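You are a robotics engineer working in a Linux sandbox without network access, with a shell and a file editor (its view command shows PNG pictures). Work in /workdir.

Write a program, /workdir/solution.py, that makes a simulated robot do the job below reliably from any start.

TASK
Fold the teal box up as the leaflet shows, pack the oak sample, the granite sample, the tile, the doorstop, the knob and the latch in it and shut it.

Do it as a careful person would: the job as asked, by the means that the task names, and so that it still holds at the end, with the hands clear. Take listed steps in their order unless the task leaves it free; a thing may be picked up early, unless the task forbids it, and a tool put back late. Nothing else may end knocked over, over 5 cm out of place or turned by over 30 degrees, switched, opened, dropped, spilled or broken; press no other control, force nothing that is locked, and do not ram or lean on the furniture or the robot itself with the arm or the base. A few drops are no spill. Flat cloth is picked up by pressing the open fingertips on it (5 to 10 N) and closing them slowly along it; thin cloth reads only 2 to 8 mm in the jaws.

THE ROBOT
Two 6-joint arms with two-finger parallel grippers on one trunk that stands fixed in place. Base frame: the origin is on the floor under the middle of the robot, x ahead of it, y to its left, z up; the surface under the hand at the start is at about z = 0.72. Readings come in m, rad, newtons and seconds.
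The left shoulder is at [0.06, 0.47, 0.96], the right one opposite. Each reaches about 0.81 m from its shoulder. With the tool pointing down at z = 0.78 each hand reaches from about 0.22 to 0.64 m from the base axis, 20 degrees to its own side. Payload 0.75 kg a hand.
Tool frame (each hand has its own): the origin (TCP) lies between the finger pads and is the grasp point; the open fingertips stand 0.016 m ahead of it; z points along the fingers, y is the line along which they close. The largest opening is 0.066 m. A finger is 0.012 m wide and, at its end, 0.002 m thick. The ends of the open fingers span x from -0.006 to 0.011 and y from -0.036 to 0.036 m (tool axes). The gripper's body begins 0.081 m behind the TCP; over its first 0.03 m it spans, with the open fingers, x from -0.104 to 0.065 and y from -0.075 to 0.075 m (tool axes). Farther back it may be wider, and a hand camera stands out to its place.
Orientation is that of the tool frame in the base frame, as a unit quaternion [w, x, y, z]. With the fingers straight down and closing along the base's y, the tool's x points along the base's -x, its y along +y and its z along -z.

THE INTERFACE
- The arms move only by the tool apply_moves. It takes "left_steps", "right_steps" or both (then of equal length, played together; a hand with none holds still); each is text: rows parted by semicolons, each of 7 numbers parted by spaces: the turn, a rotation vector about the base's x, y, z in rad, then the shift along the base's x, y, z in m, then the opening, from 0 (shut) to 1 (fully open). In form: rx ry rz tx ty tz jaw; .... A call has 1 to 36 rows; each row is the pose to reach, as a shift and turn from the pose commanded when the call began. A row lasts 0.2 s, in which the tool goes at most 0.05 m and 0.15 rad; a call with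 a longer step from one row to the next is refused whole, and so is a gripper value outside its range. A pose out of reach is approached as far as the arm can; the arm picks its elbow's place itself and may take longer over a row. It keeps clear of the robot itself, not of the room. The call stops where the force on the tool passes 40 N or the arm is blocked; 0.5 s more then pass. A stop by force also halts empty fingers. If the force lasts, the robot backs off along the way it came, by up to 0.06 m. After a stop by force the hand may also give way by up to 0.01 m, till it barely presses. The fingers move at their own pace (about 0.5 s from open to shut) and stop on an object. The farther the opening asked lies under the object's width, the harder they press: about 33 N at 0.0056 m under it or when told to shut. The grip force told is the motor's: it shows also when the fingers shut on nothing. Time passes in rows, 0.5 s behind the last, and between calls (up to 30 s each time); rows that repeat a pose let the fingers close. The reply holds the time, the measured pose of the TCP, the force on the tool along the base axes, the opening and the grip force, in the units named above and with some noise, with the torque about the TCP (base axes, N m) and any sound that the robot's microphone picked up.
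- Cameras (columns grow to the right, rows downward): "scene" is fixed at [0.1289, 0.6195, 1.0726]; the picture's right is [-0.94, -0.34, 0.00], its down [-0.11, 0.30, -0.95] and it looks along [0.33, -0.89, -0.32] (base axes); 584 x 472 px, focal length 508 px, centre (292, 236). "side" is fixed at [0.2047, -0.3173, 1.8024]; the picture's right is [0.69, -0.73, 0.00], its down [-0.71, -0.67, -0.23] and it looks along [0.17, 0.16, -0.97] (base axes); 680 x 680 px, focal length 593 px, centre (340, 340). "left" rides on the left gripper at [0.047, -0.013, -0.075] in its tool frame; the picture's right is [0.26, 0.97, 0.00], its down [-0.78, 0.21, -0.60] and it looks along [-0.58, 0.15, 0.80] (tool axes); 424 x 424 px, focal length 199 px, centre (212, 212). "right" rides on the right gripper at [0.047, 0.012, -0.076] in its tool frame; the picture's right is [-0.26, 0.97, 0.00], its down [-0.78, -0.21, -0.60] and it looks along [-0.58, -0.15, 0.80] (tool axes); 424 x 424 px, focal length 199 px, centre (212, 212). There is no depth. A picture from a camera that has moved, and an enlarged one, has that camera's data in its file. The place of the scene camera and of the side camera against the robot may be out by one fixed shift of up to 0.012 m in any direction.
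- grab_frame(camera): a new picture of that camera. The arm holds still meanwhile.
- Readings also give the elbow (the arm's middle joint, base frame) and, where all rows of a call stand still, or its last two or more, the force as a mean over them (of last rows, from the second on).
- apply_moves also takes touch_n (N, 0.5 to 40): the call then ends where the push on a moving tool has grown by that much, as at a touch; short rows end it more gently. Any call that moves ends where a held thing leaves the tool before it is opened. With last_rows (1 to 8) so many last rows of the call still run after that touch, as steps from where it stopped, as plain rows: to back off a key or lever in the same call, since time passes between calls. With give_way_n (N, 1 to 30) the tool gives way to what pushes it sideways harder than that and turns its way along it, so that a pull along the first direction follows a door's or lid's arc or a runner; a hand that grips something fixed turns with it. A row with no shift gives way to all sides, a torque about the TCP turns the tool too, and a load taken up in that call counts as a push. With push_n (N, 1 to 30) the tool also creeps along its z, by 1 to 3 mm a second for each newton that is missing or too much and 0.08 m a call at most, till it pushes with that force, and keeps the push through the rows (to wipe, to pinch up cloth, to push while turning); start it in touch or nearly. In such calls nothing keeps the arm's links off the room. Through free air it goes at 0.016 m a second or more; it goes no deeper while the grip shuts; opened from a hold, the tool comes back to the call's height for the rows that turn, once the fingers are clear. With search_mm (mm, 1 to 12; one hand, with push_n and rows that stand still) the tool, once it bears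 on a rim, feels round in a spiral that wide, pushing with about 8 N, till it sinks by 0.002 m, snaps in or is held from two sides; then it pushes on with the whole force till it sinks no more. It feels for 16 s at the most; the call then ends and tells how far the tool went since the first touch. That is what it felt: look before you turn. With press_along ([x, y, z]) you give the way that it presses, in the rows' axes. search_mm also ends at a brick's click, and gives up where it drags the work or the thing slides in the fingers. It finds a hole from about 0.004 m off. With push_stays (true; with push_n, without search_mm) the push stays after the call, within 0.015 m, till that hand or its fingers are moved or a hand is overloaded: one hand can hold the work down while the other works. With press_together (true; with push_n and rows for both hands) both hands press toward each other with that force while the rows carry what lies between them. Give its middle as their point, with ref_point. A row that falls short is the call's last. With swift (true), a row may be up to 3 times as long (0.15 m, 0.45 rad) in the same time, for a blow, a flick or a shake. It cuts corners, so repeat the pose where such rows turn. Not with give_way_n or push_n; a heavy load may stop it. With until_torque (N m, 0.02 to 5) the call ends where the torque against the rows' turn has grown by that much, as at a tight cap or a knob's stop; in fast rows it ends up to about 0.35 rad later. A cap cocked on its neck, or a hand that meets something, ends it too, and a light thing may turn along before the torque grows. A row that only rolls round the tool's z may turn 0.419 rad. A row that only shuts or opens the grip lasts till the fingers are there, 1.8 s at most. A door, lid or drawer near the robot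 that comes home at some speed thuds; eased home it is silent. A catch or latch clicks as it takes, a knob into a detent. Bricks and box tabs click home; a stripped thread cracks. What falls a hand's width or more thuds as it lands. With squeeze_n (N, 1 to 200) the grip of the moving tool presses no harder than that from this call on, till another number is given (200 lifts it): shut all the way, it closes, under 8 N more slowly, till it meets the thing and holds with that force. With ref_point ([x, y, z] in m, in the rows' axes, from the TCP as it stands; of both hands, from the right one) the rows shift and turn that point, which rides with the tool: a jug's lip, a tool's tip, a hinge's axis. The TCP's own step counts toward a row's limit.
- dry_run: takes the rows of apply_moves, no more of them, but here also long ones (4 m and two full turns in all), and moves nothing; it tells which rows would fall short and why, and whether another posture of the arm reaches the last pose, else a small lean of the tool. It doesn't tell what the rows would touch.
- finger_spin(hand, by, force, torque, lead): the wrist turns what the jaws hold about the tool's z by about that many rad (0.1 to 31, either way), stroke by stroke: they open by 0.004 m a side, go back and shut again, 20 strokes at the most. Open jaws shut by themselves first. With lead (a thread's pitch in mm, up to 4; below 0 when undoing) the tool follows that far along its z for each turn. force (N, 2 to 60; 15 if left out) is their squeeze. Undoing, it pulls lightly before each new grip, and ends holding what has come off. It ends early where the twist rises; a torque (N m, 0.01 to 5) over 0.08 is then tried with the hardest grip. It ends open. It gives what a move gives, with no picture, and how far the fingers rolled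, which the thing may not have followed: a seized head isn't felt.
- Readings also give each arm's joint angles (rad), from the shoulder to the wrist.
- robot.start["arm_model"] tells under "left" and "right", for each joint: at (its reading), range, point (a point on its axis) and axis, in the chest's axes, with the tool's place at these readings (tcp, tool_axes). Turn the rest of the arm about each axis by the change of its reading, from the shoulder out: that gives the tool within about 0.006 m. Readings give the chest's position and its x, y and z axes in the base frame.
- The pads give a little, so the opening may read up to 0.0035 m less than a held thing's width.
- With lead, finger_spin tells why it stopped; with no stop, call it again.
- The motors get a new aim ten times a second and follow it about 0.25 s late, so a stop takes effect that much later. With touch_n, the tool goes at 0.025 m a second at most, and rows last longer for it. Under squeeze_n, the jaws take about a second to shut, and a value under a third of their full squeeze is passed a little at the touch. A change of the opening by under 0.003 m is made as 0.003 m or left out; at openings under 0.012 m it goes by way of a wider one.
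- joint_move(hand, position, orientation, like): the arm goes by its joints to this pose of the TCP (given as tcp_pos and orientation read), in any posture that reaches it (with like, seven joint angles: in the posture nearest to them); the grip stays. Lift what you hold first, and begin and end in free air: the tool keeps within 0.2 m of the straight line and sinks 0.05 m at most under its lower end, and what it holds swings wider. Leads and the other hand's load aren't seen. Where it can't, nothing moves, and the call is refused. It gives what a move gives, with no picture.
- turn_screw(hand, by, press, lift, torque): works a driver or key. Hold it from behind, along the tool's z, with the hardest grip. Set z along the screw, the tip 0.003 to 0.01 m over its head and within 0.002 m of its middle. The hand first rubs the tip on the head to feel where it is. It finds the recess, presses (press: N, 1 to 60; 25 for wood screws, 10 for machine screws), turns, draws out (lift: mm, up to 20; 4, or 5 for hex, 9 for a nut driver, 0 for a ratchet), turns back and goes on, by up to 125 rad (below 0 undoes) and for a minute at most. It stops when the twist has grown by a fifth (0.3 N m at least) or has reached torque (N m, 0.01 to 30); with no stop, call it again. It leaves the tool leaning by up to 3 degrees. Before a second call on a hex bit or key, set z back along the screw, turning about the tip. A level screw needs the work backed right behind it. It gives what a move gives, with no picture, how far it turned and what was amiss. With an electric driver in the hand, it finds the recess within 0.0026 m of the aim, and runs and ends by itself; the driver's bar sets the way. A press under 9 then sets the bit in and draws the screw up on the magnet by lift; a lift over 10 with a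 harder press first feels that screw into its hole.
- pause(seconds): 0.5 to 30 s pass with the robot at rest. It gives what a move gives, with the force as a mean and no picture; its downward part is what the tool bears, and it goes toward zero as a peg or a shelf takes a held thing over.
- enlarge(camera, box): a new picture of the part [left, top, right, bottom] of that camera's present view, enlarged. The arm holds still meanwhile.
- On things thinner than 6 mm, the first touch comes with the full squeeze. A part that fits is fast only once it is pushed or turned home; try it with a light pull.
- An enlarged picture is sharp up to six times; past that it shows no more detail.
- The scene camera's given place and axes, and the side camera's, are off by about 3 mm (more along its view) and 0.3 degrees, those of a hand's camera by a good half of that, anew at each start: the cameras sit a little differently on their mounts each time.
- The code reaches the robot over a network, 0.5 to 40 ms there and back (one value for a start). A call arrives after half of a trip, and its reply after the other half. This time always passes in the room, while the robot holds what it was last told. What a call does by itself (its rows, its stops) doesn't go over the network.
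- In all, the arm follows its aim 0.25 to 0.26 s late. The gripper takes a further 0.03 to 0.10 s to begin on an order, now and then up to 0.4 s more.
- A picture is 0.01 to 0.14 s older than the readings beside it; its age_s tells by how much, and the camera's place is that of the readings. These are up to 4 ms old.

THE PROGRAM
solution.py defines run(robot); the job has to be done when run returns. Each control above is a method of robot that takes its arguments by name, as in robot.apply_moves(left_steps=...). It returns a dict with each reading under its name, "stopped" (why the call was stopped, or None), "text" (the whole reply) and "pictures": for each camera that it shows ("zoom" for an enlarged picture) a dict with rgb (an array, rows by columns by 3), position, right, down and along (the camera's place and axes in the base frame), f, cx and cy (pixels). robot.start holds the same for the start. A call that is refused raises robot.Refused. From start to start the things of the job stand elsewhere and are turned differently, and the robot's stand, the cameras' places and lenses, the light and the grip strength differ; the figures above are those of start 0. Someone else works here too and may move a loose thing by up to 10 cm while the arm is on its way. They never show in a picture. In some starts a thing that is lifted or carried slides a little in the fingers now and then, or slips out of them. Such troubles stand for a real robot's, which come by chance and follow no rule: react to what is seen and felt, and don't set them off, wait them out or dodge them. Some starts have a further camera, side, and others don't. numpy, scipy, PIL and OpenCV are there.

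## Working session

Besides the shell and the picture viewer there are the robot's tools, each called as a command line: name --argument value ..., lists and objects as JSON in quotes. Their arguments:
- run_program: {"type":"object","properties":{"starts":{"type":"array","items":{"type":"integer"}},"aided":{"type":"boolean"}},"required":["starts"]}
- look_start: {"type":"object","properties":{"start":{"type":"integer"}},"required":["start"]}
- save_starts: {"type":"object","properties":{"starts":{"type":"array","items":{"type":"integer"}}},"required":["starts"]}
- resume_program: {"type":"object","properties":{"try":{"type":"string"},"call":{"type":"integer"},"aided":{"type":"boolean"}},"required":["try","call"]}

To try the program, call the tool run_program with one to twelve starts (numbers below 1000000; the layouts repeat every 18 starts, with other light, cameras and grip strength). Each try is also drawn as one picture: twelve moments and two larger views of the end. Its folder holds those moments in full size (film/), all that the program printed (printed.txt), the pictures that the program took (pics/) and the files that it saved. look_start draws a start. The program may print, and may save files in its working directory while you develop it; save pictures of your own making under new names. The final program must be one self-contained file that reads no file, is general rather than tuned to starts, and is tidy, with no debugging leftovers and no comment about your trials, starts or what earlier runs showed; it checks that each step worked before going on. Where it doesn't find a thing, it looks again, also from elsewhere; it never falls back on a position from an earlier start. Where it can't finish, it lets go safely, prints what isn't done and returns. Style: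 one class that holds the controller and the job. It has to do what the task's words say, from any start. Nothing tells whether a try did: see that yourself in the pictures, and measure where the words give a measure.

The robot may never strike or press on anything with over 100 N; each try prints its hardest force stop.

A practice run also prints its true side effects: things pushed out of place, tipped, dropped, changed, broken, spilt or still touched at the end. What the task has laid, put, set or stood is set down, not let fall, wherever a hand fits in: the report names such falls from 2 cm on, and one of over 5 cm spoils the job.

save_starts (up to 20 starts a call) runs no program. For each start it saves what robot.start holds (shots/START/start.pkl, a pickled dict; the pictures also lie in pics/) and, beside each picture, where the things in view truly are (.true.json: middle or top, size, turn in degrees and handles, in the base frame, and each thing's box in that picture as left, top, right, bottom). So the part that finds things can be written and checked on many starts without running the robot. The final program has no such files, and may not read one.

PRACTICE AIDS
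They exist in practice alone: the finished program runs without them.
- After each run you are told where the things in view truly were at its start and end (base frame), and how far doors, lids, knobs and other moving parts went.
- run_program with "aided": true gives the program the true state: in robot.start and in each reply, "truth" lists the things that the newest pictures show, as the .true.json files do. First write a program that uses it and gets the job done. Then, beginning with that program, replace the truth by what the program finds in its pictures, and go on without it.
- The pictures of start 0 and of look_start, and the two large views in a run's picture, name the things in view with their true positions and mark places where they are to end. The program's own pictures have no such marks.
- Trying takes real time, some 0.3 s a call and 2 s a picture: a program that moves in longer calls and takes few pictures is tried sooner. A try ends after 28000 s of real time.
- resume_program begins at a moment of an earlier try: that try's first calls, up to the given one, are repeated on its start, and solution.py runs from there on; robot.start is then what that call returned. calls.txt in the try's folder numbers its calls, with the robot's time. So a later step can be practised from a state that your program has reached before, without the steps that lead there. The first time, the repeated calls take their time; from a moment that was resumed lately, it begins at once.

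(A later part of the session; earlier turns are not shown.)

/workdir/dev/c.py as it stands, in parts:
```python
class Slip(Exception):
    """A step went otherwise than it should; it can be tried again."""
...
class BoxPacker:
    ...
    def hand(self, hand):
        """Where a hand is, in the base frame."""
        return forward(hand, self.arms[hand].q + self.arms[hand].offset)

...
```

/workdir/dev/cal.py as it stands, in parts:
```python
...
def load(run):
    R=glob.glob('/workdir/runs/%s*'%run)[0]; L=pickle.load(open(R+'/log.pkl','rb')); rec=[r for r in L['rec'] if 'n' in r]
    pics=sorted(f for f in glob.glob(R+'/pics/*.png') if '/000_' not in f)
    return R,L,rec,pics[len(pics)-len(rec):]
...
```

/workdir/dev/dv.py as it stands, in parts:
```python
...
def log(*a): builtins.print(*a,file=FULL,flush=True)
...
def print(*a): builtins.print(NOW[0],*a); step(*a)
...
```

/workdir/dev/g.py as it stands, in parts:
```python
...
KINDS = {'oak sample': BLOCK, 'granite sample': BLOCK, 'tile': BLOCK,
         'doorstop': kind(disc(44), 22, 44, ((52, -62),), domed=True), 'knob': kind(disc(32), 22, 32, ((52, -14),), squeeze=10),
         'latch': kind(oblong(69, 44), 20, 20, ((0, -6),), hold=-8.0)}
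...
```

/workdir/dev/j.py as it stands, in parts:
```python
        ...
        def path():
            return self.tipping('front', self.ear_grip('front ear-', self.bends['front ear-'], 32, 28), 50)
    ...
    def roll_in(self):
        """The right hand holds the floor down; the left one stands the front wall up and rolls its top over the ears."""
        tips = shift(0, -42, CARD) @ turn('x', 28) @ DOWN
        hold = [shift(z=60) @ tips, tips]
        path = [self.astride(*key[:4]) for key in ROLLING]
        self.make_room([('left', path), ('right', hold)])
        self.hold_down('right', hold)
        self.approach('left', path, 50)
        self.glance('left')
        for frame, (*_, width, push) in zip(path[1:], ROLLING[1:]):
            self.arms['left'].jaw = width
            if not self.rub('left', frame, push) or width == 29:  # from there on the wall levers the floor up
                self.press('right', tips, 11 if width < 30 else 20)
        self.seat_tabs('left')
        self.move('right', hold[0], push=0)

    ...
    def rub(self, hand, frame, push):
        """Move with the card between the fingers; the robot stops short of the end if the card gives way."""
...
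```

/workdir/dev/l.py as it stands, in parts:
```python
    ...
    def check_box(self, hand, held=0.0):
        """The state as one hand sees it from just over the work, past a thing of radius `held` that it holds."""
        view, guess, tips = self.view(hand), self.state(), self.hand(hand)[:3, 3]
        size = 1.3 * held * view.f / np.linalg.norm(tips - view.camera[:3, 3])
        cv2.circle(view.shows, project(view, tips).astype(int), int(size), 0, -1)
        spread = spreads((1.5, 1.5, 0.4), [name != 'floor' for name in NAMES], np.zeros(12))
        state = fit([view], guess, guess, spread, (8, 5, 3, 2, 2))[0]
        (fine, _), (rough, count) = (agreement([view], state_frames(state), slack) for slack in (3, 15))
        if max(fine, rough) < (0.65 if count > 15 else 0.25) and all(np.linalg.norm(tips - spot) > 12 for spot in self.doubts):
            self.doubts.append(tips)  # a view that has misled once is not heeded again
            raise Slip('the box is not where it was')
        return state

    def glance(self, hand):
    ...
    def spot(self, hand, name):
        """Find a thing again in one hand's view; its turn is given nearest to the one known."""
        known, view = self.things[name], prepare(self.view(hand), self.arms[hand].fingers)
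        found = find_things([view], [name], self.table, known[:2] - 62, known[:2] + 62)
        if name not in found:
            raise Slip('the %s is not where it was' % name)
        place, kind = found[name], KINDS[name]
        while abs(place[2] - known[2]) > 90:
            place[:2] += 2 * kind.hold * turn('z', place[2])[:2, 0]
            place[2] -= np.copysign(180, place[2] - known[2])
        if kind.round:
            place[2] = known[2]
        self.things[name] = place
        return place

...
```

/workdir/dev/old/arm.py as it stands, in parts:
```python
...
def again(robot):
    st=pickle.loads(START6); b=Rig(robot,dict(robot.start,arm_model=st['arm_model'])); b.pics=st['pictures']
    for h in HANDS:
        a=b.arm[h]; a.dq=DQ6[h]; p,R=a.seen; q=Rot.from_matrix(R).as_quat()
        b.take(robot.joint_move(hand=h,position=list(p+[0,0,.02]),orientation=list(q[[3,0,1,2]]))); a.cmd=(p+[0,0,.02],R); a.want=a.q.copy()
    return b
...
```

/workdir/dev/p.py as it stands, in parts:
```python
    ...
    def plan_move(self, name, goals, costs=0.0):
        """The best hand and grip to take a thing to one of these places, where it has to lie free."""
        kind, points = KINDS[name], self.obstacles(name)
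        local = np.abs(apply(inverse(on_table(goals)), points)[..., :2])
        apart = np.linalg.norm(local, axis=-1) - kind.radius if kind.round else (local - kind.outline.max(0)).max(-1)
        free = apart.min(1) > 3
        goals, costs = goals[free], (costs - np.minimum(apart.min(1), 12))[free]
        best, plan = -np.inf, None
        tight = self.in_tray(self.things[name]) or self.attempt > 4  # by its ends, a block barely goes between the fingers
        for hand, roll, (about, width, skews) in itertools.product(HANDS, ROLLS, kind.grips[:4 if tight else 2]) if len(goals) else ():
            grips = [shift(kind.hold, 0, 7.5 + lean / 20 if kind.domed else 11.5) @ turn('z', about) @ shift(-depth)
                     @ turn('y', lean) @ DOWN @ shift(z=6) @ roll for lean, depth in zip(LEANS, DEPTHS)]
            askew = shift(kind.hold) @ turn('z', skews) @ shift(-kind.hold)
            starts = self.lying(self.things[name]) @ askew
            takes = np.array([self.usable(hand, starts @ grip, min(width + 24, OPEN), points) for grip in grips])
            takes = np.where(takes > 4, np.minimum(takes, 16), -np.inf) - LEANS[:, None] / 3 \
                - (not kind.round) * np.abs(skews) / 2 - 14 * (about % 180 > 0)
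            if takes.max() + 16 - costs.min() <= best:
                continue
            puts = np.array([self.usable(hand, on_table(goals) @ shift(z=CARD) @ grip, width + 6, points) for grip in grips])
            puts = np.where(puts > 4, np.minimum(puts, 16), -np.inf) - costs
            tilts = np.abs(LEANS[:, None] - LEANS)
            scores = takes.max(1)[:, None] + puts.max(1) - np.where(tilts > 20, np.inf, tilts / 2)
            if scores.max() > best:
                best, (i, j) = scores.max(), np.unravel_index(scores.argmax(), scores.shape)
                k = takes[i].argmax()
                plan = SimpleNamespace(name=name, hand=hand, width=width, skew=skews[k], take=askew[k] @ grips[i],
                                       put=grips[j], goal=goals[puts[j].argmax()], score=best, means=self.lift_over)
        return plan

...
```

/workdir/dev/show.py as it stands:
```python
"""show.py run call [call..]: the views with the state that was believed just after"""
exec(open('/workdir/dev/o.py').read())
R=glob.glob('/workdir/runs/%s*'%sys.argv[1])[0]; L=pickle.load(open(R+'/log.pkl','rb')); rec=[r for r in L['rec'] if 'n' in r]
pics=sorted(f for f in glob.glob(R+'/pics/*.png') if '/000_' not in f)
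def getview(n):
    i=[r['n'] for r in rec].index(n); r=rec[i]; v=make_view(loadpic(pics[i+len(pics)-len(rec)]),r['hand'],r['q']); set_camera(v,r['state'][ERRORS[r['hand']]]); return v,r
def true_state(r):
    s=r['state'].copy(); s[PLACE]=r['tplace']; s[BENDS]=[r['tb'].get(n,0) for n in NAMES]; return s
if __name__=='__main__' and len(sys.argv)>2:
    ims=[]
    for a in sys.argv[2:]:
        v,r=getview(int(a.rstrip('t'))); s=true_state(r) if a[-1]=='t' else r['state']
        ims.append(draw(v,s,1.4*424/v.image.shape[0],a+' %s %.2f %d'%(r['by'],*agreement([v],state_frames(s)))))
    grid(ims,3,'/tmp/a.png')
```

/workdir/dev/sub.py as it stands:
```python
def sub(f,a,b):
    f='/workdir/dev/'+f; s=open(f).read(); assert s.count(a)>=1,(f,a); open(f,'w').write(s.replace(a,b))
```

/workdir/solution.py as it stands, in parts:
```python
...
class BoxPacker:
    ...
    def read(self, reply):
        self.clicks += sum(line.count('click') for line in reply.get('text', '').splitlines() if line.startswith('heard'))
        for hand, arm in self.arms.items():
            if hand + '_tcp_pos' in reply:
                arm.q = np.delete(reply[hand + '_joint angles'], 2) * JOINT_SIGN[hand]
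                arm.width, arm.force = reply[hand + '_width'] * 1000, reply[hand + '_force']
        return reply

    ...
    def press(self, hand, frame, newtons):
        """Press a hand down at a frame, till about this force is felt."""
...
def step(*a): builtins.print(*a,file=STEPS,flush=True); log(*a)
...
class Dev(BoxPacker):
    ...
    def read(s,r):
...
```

```bash
cd /workdir/dev; python3 - <<'E'
import pickle,numpy as np
np.set_printoptions(precision=0,suppress=True)
for run,n,name in (('081_start90',352,'tile'),('081_start92',618,'knob'),('081_start93',548,'tile'),('079_start77',513,'latch'),('076_start62',434,'tile')):
    d=pickle.load(open('../runs/%s/log.pkl'%run,'rb')); rec=[r for r in d['rec'] if 'n' in r]
    print(run,[(r['n'],r['by'][:4],r['tt'][name].round().tolist()) for r in rec if n-25<r['n']<n+28 and name in r['tt']])
d=pickle.load(open('../runs/081_start91/log.pkl','rb')); print([(r['n'],r['hand']) for r in d['rec'] if r.get('by')=='spot'])
E
python3 show.py 081_start91 381 398 2>&1 | tail -1
```

```text
081_start90 [(331, 'spot', [473.0, 2.0, -15.0]), (352, 'spot', [473.0, 2.0, -15.0]), (361, 'surv', [408.0, -18.0, -17.0]), (362, 'clos', [408.0, -18.0, -17.0]), (365, 'look', [408.0, -18.0, -17.0]), (367, 'look', [408.0, -18.0, -17.0]), (369, 'look', [408.0, -18.0, -17.0]), (372, 'spot', [408.0, -18.0, -17.0])]
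081_start92 [(597, 'spot', [416.0, 110.0, 92.0]), (608, 'chec', [416.0, 110.0, 92.0]), (618, 'spot', [415.0, 110.0, 92.0]), (630, 'surv', [383.0, 177.0, 89.0]), (631, 'clos', [383.0, 177.0, 89.0]), (634, 'look', [383.0, 177.0, 89.0]), (636, 'look', [383.0, 177.0, 89.0]), (640, 'spot', [383.0, 177.0, 89.0])]
081_start93 [(537, 'chec', [593.0, 185.0, 82.0]), (548, 'spot', [593.0, 185.0, 82.0]), (561, 'surv', [617.0, 239.0, 83.0]), (562, 'clos', [617.0, 239.0, 83.0]), (565, 'look', [617.0, 239.0, 83.0]), (567, 'look', [617.0, 239.0, 83.0]), (571, 'spot', [617.0, 239.0, 83.0])]
079_start77 [(498, 'spot', [423.0, 123.0, 14.0]), (507, 'chec', [423.0, 123.0, 14.0]), (517, 'spot', [423.0, 123.0, 14.0]), (530, 'surv', [360.0, 144.0, 12.0]), (531, 'clos', [360.0, 144.0, 12.0]), (534, 'look', [360.0, 144.0, 12.0]), (536, 'look', [360.0, 144.0, 12.0]), (540, 'spot', [360.0, 144.0, 12.0])]
076_start62 [(417, 'surv', [423.0, 148.0, 83.0]), (418, 'clos', [423.0, 148.0, 83.0]), (421, 'chec', [423.0, 148.0, 83.0]), (433, 'surv', [423.0, 148.0, 83.0]), (434, 'clos', [423.0, 148.0, 83.0]), (438, 'spot', [416.0, 154.0, 84.0]), (450, 'surv', [356.0, 206.0, 88.0]), (451, 'clos', [356.0, 206.0, 88.0]), (454, 'look', [356.0, 206.0, 88.0]), (456, 'look', [356.0, 206.0, 88.0]), (459, 'look', [356.0, 206.0, 88.0]), (461, 'look', [356.0, 206.0, 88.0])]
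[(334, 'left'), (360, 'left'), (381, 'right'), (398, 'right'), (415, 'right'), (432, 'right'), (449, 'right'), (466, 'right'), (486, 'left'), (614, 'right'), (636, 'right'), (672, 'left'), (693, 'left'), (717, 'left'), (741, 'left'), (745, 'left')]
```

View /tmp/a.png

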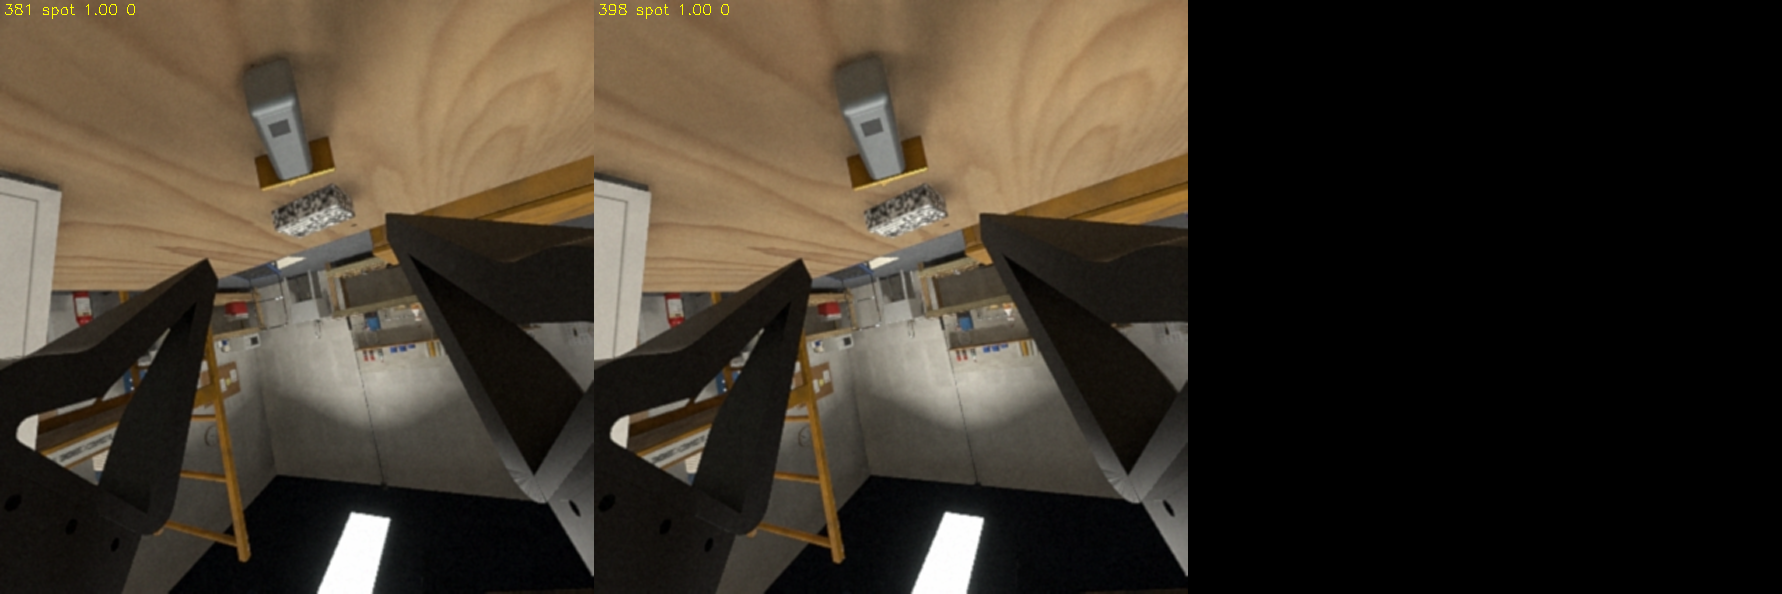

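```bash
cd /workdir/dev; python3 - <<'E'
from sub import sub
sub('l.py', """        if max(fine, rough) < (0.65 if count > 15 else 0.25) and all(np.linalg.norm(tips - spot) > 12 for spot in self.doubts):
            self.doubts.append(tips)  # a view that has misled once is not heeded again
            raise Slip('the box is not where it was')
        return state
""", """        if max(fine, rough) < (0.65 if count > 15 else 0.25):
            self.doubt(hand, 'box')
        return state

    def doubt(self, hand, name):
        \"\"\"Call for a new look at everything; where that has led the hand back to the same view, the view is a poor one.\"\"\"
        tips = self.hand(hand)[:3, 3]
        if all(np.linalg.norm(tips - spot) > 12 for spot in self.doubts):
            self.doubts.append(tips)
            raise Slip('the %s is not where it was' % name)
""")
sub('l.py', """            raise Slip('the %s is not where it was' % name)
        place, kind = found[name], KINDS[name]
""", """            self.doubt(hand, name)
        place, kind = found.get(name, known), KINDS[name]
""")
E
for a in "95 560" "96 510" "98 534" "98 582"; do set -- $a; echo "--- $a"; grep -A22 "^== $2 " ../runs/081_start$1/full.txt | grep -B7  "did not work" | cut -c1-110 | grep -v "did not"; done; grep -h "^152 \|^42 tip\|^350 curl" ../runs/081_start9[123]/steps.txt | cut -c1-200;  grep -A14 "^== 42 " ../runs/081_start92/full.txt | cut -c1-120
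```

```text
--- 95 560
   564 spot granite sample by[-2.1 -3.3 0.1] err[2.2 -1.4 0.2]
    565 l move w66.0 e[1 0 1] F[-6 4 2] box[0 -2 0 0] 
    568 l move w66.0 e[1 3 -1] F[7 -3 6] box[0 -2 0 0] 
    569 l jaws 0 w41.8 e[0 0 -1] F[7 -4 4] box[0 -2 0 0] 
    570 l move w41.8 e[-2 -3 1] F[3 -2 -5] box[0 -2 0 0] 
   ! heard: thud
   STOP stopped in row 6 (left hand): the held thing left the tool; the commanded pose is now the measured one
--- 96 510
== 510 pack 
   514 spot oak sample by[1.4 0.1 0.1] err[-0.9 -0.1 1.4]
    517 l move w65.8 e[-1 1 1] F[2 -5 -3] box[3 0 0 0] 
    520 l move w65.8 e[-1 1 1] F[0 0 1] box[3 0 0 0] 
    521 l jaws 0 w40.8 e[-3 3 0] F[2 -2 6] box[3 0 0 0] 
    522 l move w40.8 e[0 1 1] F[0 0 -5] box[3 0 0 0] 
   STOP stopped in row 1 (left hand): the held thing left the tool; the commanded pose is now the measured one
--- 98 534
   538 spot doorstop by[-1.9 -2.1 0.0] err[1.6 3.8 -2.0]
    541 l move w66.0 e[-2 0 -2] F[3 -4 -4] box[-6 -1 -1 0] 
    543 l move w66.0 e[0 0 -1] F[1 -1 1] box[-6 -1 -1 0] 
    544 l move w66.0 e[1 0 2] F[-3 5 12] box[-6 -1 -1 0] 
    545 l jaws 0 w42.2 e[2 0 2] F[-2 3 12] box[-6 -1 -1 0] 
   STOP stopped in row 6 (left hand): the held thing left the tool; the commanded pose is now the measured one
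    546 l move w0.0 e[0 0 0] F[0 1 1] box[-6 -1 -1 0] 
--- 98 582
== 582 pack 
   586 spot granite sample by[0.9 -1.8 -1.2] err[6.0 4.8 0.8]
    588 l move w66.0 e[1 -1 -0] F[0 4 2] box[-6 -2 -1 0] 
    591 l move w65.8 e[0 0 2] F[1 0 -4] box[-6 -5 -1 0] inner 98
    592 l jaws 0 w41.3 e[1 -2 3] F[1 -3 0] box[-6 -5 -1 0] 
   STOP stopped in row 6 (left hand): the held thing left the tool; the commanded pose is now the measured one
    593 l move w0.0 e[0 0 0] F[0 0 0] box[-6 -5 -1 0] 
152 turn_ears fe-,be- w1.9 >[410 -320 24] (167 err[-3 1 -0]  a[0.97 0.97]) w1.9 | fe- 86
42 tip_ear be+ w64.5 | be+ 23
42 tip_ear be- w54.0 (64 err[-9 -3 0]  a[0.99 0.99]) | be- 22
350 curl_rim  (362 err[-11 0 -0]  a[0.96 0.88]) | 
== 42 tip_ear be+
   45 glance by[0.7 -0.6 -0.0] err[-1.1 1.5 0.2] 
    48 r move w65.9 e[0 0 -0] F[3 1 -3] box[2 -1 0 0] 
    49 r move w65.9 e[1 -1 2] F[-7 -3 24] box[2 -1 0 0] 
    50 r jaws 0 w64.5 e[1 -1 2] F[-9 -6 28] box[2 -1 0 0] 
    51 r move w59.7 e[1 2 2] F[-2 0 22] box[2 -1 0 0] be+ 6
    52 r move w59.4 e[1 -1 2] F[-3 -3 20] box[2 -1 0 0] be+ 15
    53 r move w58.1 e[1 0 2] F[-2 -4 22] box[2 -1 0 0] be+ 34
    54 r move w56.4 e[1 0 2] F[2 -3 24] box[2 -1 0 0] be+ 53
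   STOP stopped in row 3 (right hand): the held thing left the tool; the commanded pose is now the measured one
    55 r move w34.8 e[0 0 0] F[1 1 -1] box[1 2 1 0] be+ 24
tip ear did not work: stopped in row 3 (right hand): the held thing left the tool; the commanded pose is now the measure
    56 r jaws 50 w50.2 e[0 0 1] F[1 0 5] box[1 2 1 0] 
    57 r move w51.3 e[4 4 5] F[0 -2 -4] box[1 2 1 0] 
   64 survey at[327 -351 -37] by[-1 4 0] err[-2.6 2.4 -0.3] agree[0.98 0.98] 
```

```bash
cd /workdir/dev; python3 - <<'E'
from sub import sub
sub('j.py', """            if not self.rub('left', frame, push) or width == 29:  # from there on the wall levers the floor up
                self.press('right', tips, 11 if width < 30 else 20)
""", """            if not self.rub('left', frame, push) or frame is path[-3]:
                self.press('right', tips, 20 if width > 30 else 11)  # toward the end the wall levers the floor up
""")
E
./mk final; cd ..; wc solution.py; awk 'length>130' solution.py | wc -l; python3 -m pyflakes solution.py 2>&1 | head; head -40 solution.py; tail -8 solution.py; python3 - <<'E'
import re,ast,collections
src=open('/workdir/solution.py').read()
words=collections.Counter(re.findall(r'[A-Za-z_]\w*',src))
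t=ast.parse(src); names=set()
for n in ast.walk(t):
    if isinstance(n,(ast.FunctionDef,ast.ClassDef)): names.add(n.name)
    if isinstance(n,ast.Name) and isinstance(n.ctx,ast.Store): names.add(n.id)
print([n for n in names if words[n]<2])
E
```

```text
  2043  12688 105014 solution.py
3
python3.13: No module named pyflakes
import collections
import contextlib
import itertools
from types import SimpleNamespace

import cv2
import numpy as np
from scipy.spatial import cKDTree
from scipy.spatial.transform import Rotation

# Lengths are in mm and angles in degrees; joint angles alone are in radians.
HANDS = ('left', 'right')
TABLE = 720.0
OPEN = 65.9
BASE = np.eye(4)
MOST_TRIES = 10


def vec(*values):
    return np.array(values, float)


def shift(x=0.0, y=0.0, z=0.0):
    frame = np.eye(4)
    frame[:3, 3] = x, y, z
    return frame


def spin(rotvec):
    frame = np.eye(4)
    frame[:3, :3] = Rotation.from_rotvec(rotvec).as_matrix()
    return frame


def turn(axis, degrees):
    """Turn about 'x', 'y' or 'z'; an array of angles gives an array of frames."""
    angle = np.radians(degrees)
    i, j = {'x': (1, 2), 'y': (2, 0), 'z': (0, 1)}[axis]
    frame = np.zeros(np.shape(angle) + (4, 4)) + np.eye(4)
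    frame[..., i, i] = frame[..., j, j] = np.cos(angle)
            self.let_go()
        for hand in HANDS:
            with contextlib.suppress(Slip, self.robot.Refused):
                self.park(hand)


def run(robot):
    BoxPacker(robot).work()
['run', '__init__']
```

```bash
cd /workdir/dev; cat mk; awk 'length>130 {print FILENAME": "FNR": "$0}' g.py v.py w.py i.py c.py l.py j.py p.py s.py; grep -n "#" g.py v.py w.py i.py c.py l.py j.py p.py s.py | sed 's/^\([a-z.]*:[0-9]*\):.*# /\1 /' | grep -v -- "----" | cut -c1-130
```

```text
#!/bin/bash
# mk final | mk dev [stop-steps] [run-number call]
cd /workdir/dev; CORE="g.py v.py w.py i.py c.py l.py j.py p.py s.py"
if [ "$1" = final ]; then cat $CORE r.py > ../solution.py
else cat $CORE dv.py > ../solution.py; echo "STOP='$2'" >> ../solution.py
  if [ -n "$3" ]; then echo "STATE='$(cat $(ls -d ../runs/$3* | head -1)/state_$4.txt)'" >> ../solution.py; else echo "STATE=None" >> ../solution.py; fi
fi
python3 -m py_compile ../solution.py
g.py: 51:     return points @ np.swapaxes(frame[..., :3, :3], -1, -2) + (frame[..., None, :3, 3] if np.ndim(points) > 1 else frame[..., :3, 3])
p.py: 59:         for hand, roll, (about, width, skews) in itertools.product(HANDS, ROLLS, kind.grips[:4 if tight else 2]) if len(goals) else ():
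p.py: 108:         merits = np.where(np.minimum.accumulate(gaps) > min(gaps[0, 0], 4) - 1, np.minimum(gaps, 35) - far / 3 - lengths / 12, -np.inf)
g.py:11 Lengths are in mm and angles in degrees; joint angles alone are in radians.
g.py:87 A hand's frame has the tool's axes and lies midway between the fingertips.
g.py:94 N mm per rad
g.py:105 the hands keep short of this till the leaflet has been seen
g.py:177 Its frame lies on the table under the middle of the floor; y points to the front wall.
g.py:217 an ear that stands this far off the table can be held by its edges
g.py:218 a wall that stands this far off the table can be held by its faces
g.py:219 how far from its hinge a side wall is held to slide the box
g.py:222 Rolling the front wall in: the outer fingertip's y and z, the hand's lean, its opening and its push.
g.py:226 Swinging the lid over: the bends of the back wall and the lid, where the fingertip pushes, and from which angle.
g.py:229 Tucking in: the lid's bend (beyond its rest, and at least), the fingertip's place on it, the lean, and the gap.
g.py:290 how far past a thing's middle the hand goes at each lean
v.py:151 What is fitted: the box's place, its bends, and the errors of both arms.
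w.py:28 Fingertips' x, sideways distance and height, and how the hand leans ahead and inward.
i.py:18 brass is white where it gleams
i.py:38 What each thing looks like from above, and at which height that is best seen. A good match scores about one.
i.py:137 Which hand looks at which point of the table, in one round of a search after the other.
c.py:276 the robot goes by its own readings
l.py:8 the front wall stays upright only when it is rolled in
l.py:54 the cameras sit 15 degrees askew
j.py:37 the arm's true tilt is not known that well
j.py:50 the opening finger must not dig into the card
j.py:100 ears meet the floor
j.py:132 the ear draws its wall upright, from where that springs back a little
j.py:167 a bent flap lets the fingers in deeper
j.py:217 toward the end the wall levers the floor up
j.py:227 rocking the fingers lifts the tabs, which scrape on the floor
j.py:249 such a stop leaves the arm hanging below its command
p.py:58 by its ends, a block barely goes between the fingers
p.py:154 only its foot can be held, with the fingertips on the table
p.py:195 the box may stand in the way
```

```bash
cd /workdir/dev; python3 - <<'E'
from sub import sub
s=open('g.py').read()
open('g.py','w').write('''"""Folds the teal mailer box as its leaflet shows, packs the six things in it and shuts it.

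A model of the card blank is fitted to the hand cameras' pictures after every step. The bends that it shows
decide what is done next, so that a step which has not worked is done again.
"""
'''+s)
sub('g.py', "    return points @ np.swapaxes(frame[..., :3, :3], -1, -2) + (frame[..., None, :3, 3] if np.ndim(points) > 1 else frame[..., :3, 3])",
"""    origin = frame[..., None, :3, 3] if np.ndim(points) > 1 else frame[..., :3, 3]
    return points @ np.swapaxes(frame[..., :3, :3], -1, -2) + origin""")
sub('p.py', """        goals, costs = goals[free], (costs - np.minimum(apart.min(1), 12))[free]
""", """        if not free.any():
            return None
        goals, costs = goals[free], (costs - np.minimum(apart.min(1), 12))[free]
""")
sub('p.py', " kind.grips[:4 if tight else 2]) if len(goals) else ():", " kind.grips[:4 if tight else 2]):")
sub('p.py', """        merits = np.where(np.minimum.accumulate(gaps) > min(gaps[0, 0], 4) - 1, np.minimum(gaps, 35) - far / 3 - lengths / 12, -np.inf)
""", """        clear = np.minimum.accumulate(gaps) > min(gaps[0, 0], 4) - 1
        merits = np.where(clear, np.minimum(gaps, 35) - far / 3 - lengths / 12, -np.inf)
""")
E
./dry; ./mk final; cp ../solution.py final_a.py
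```

```text
(no output)
```

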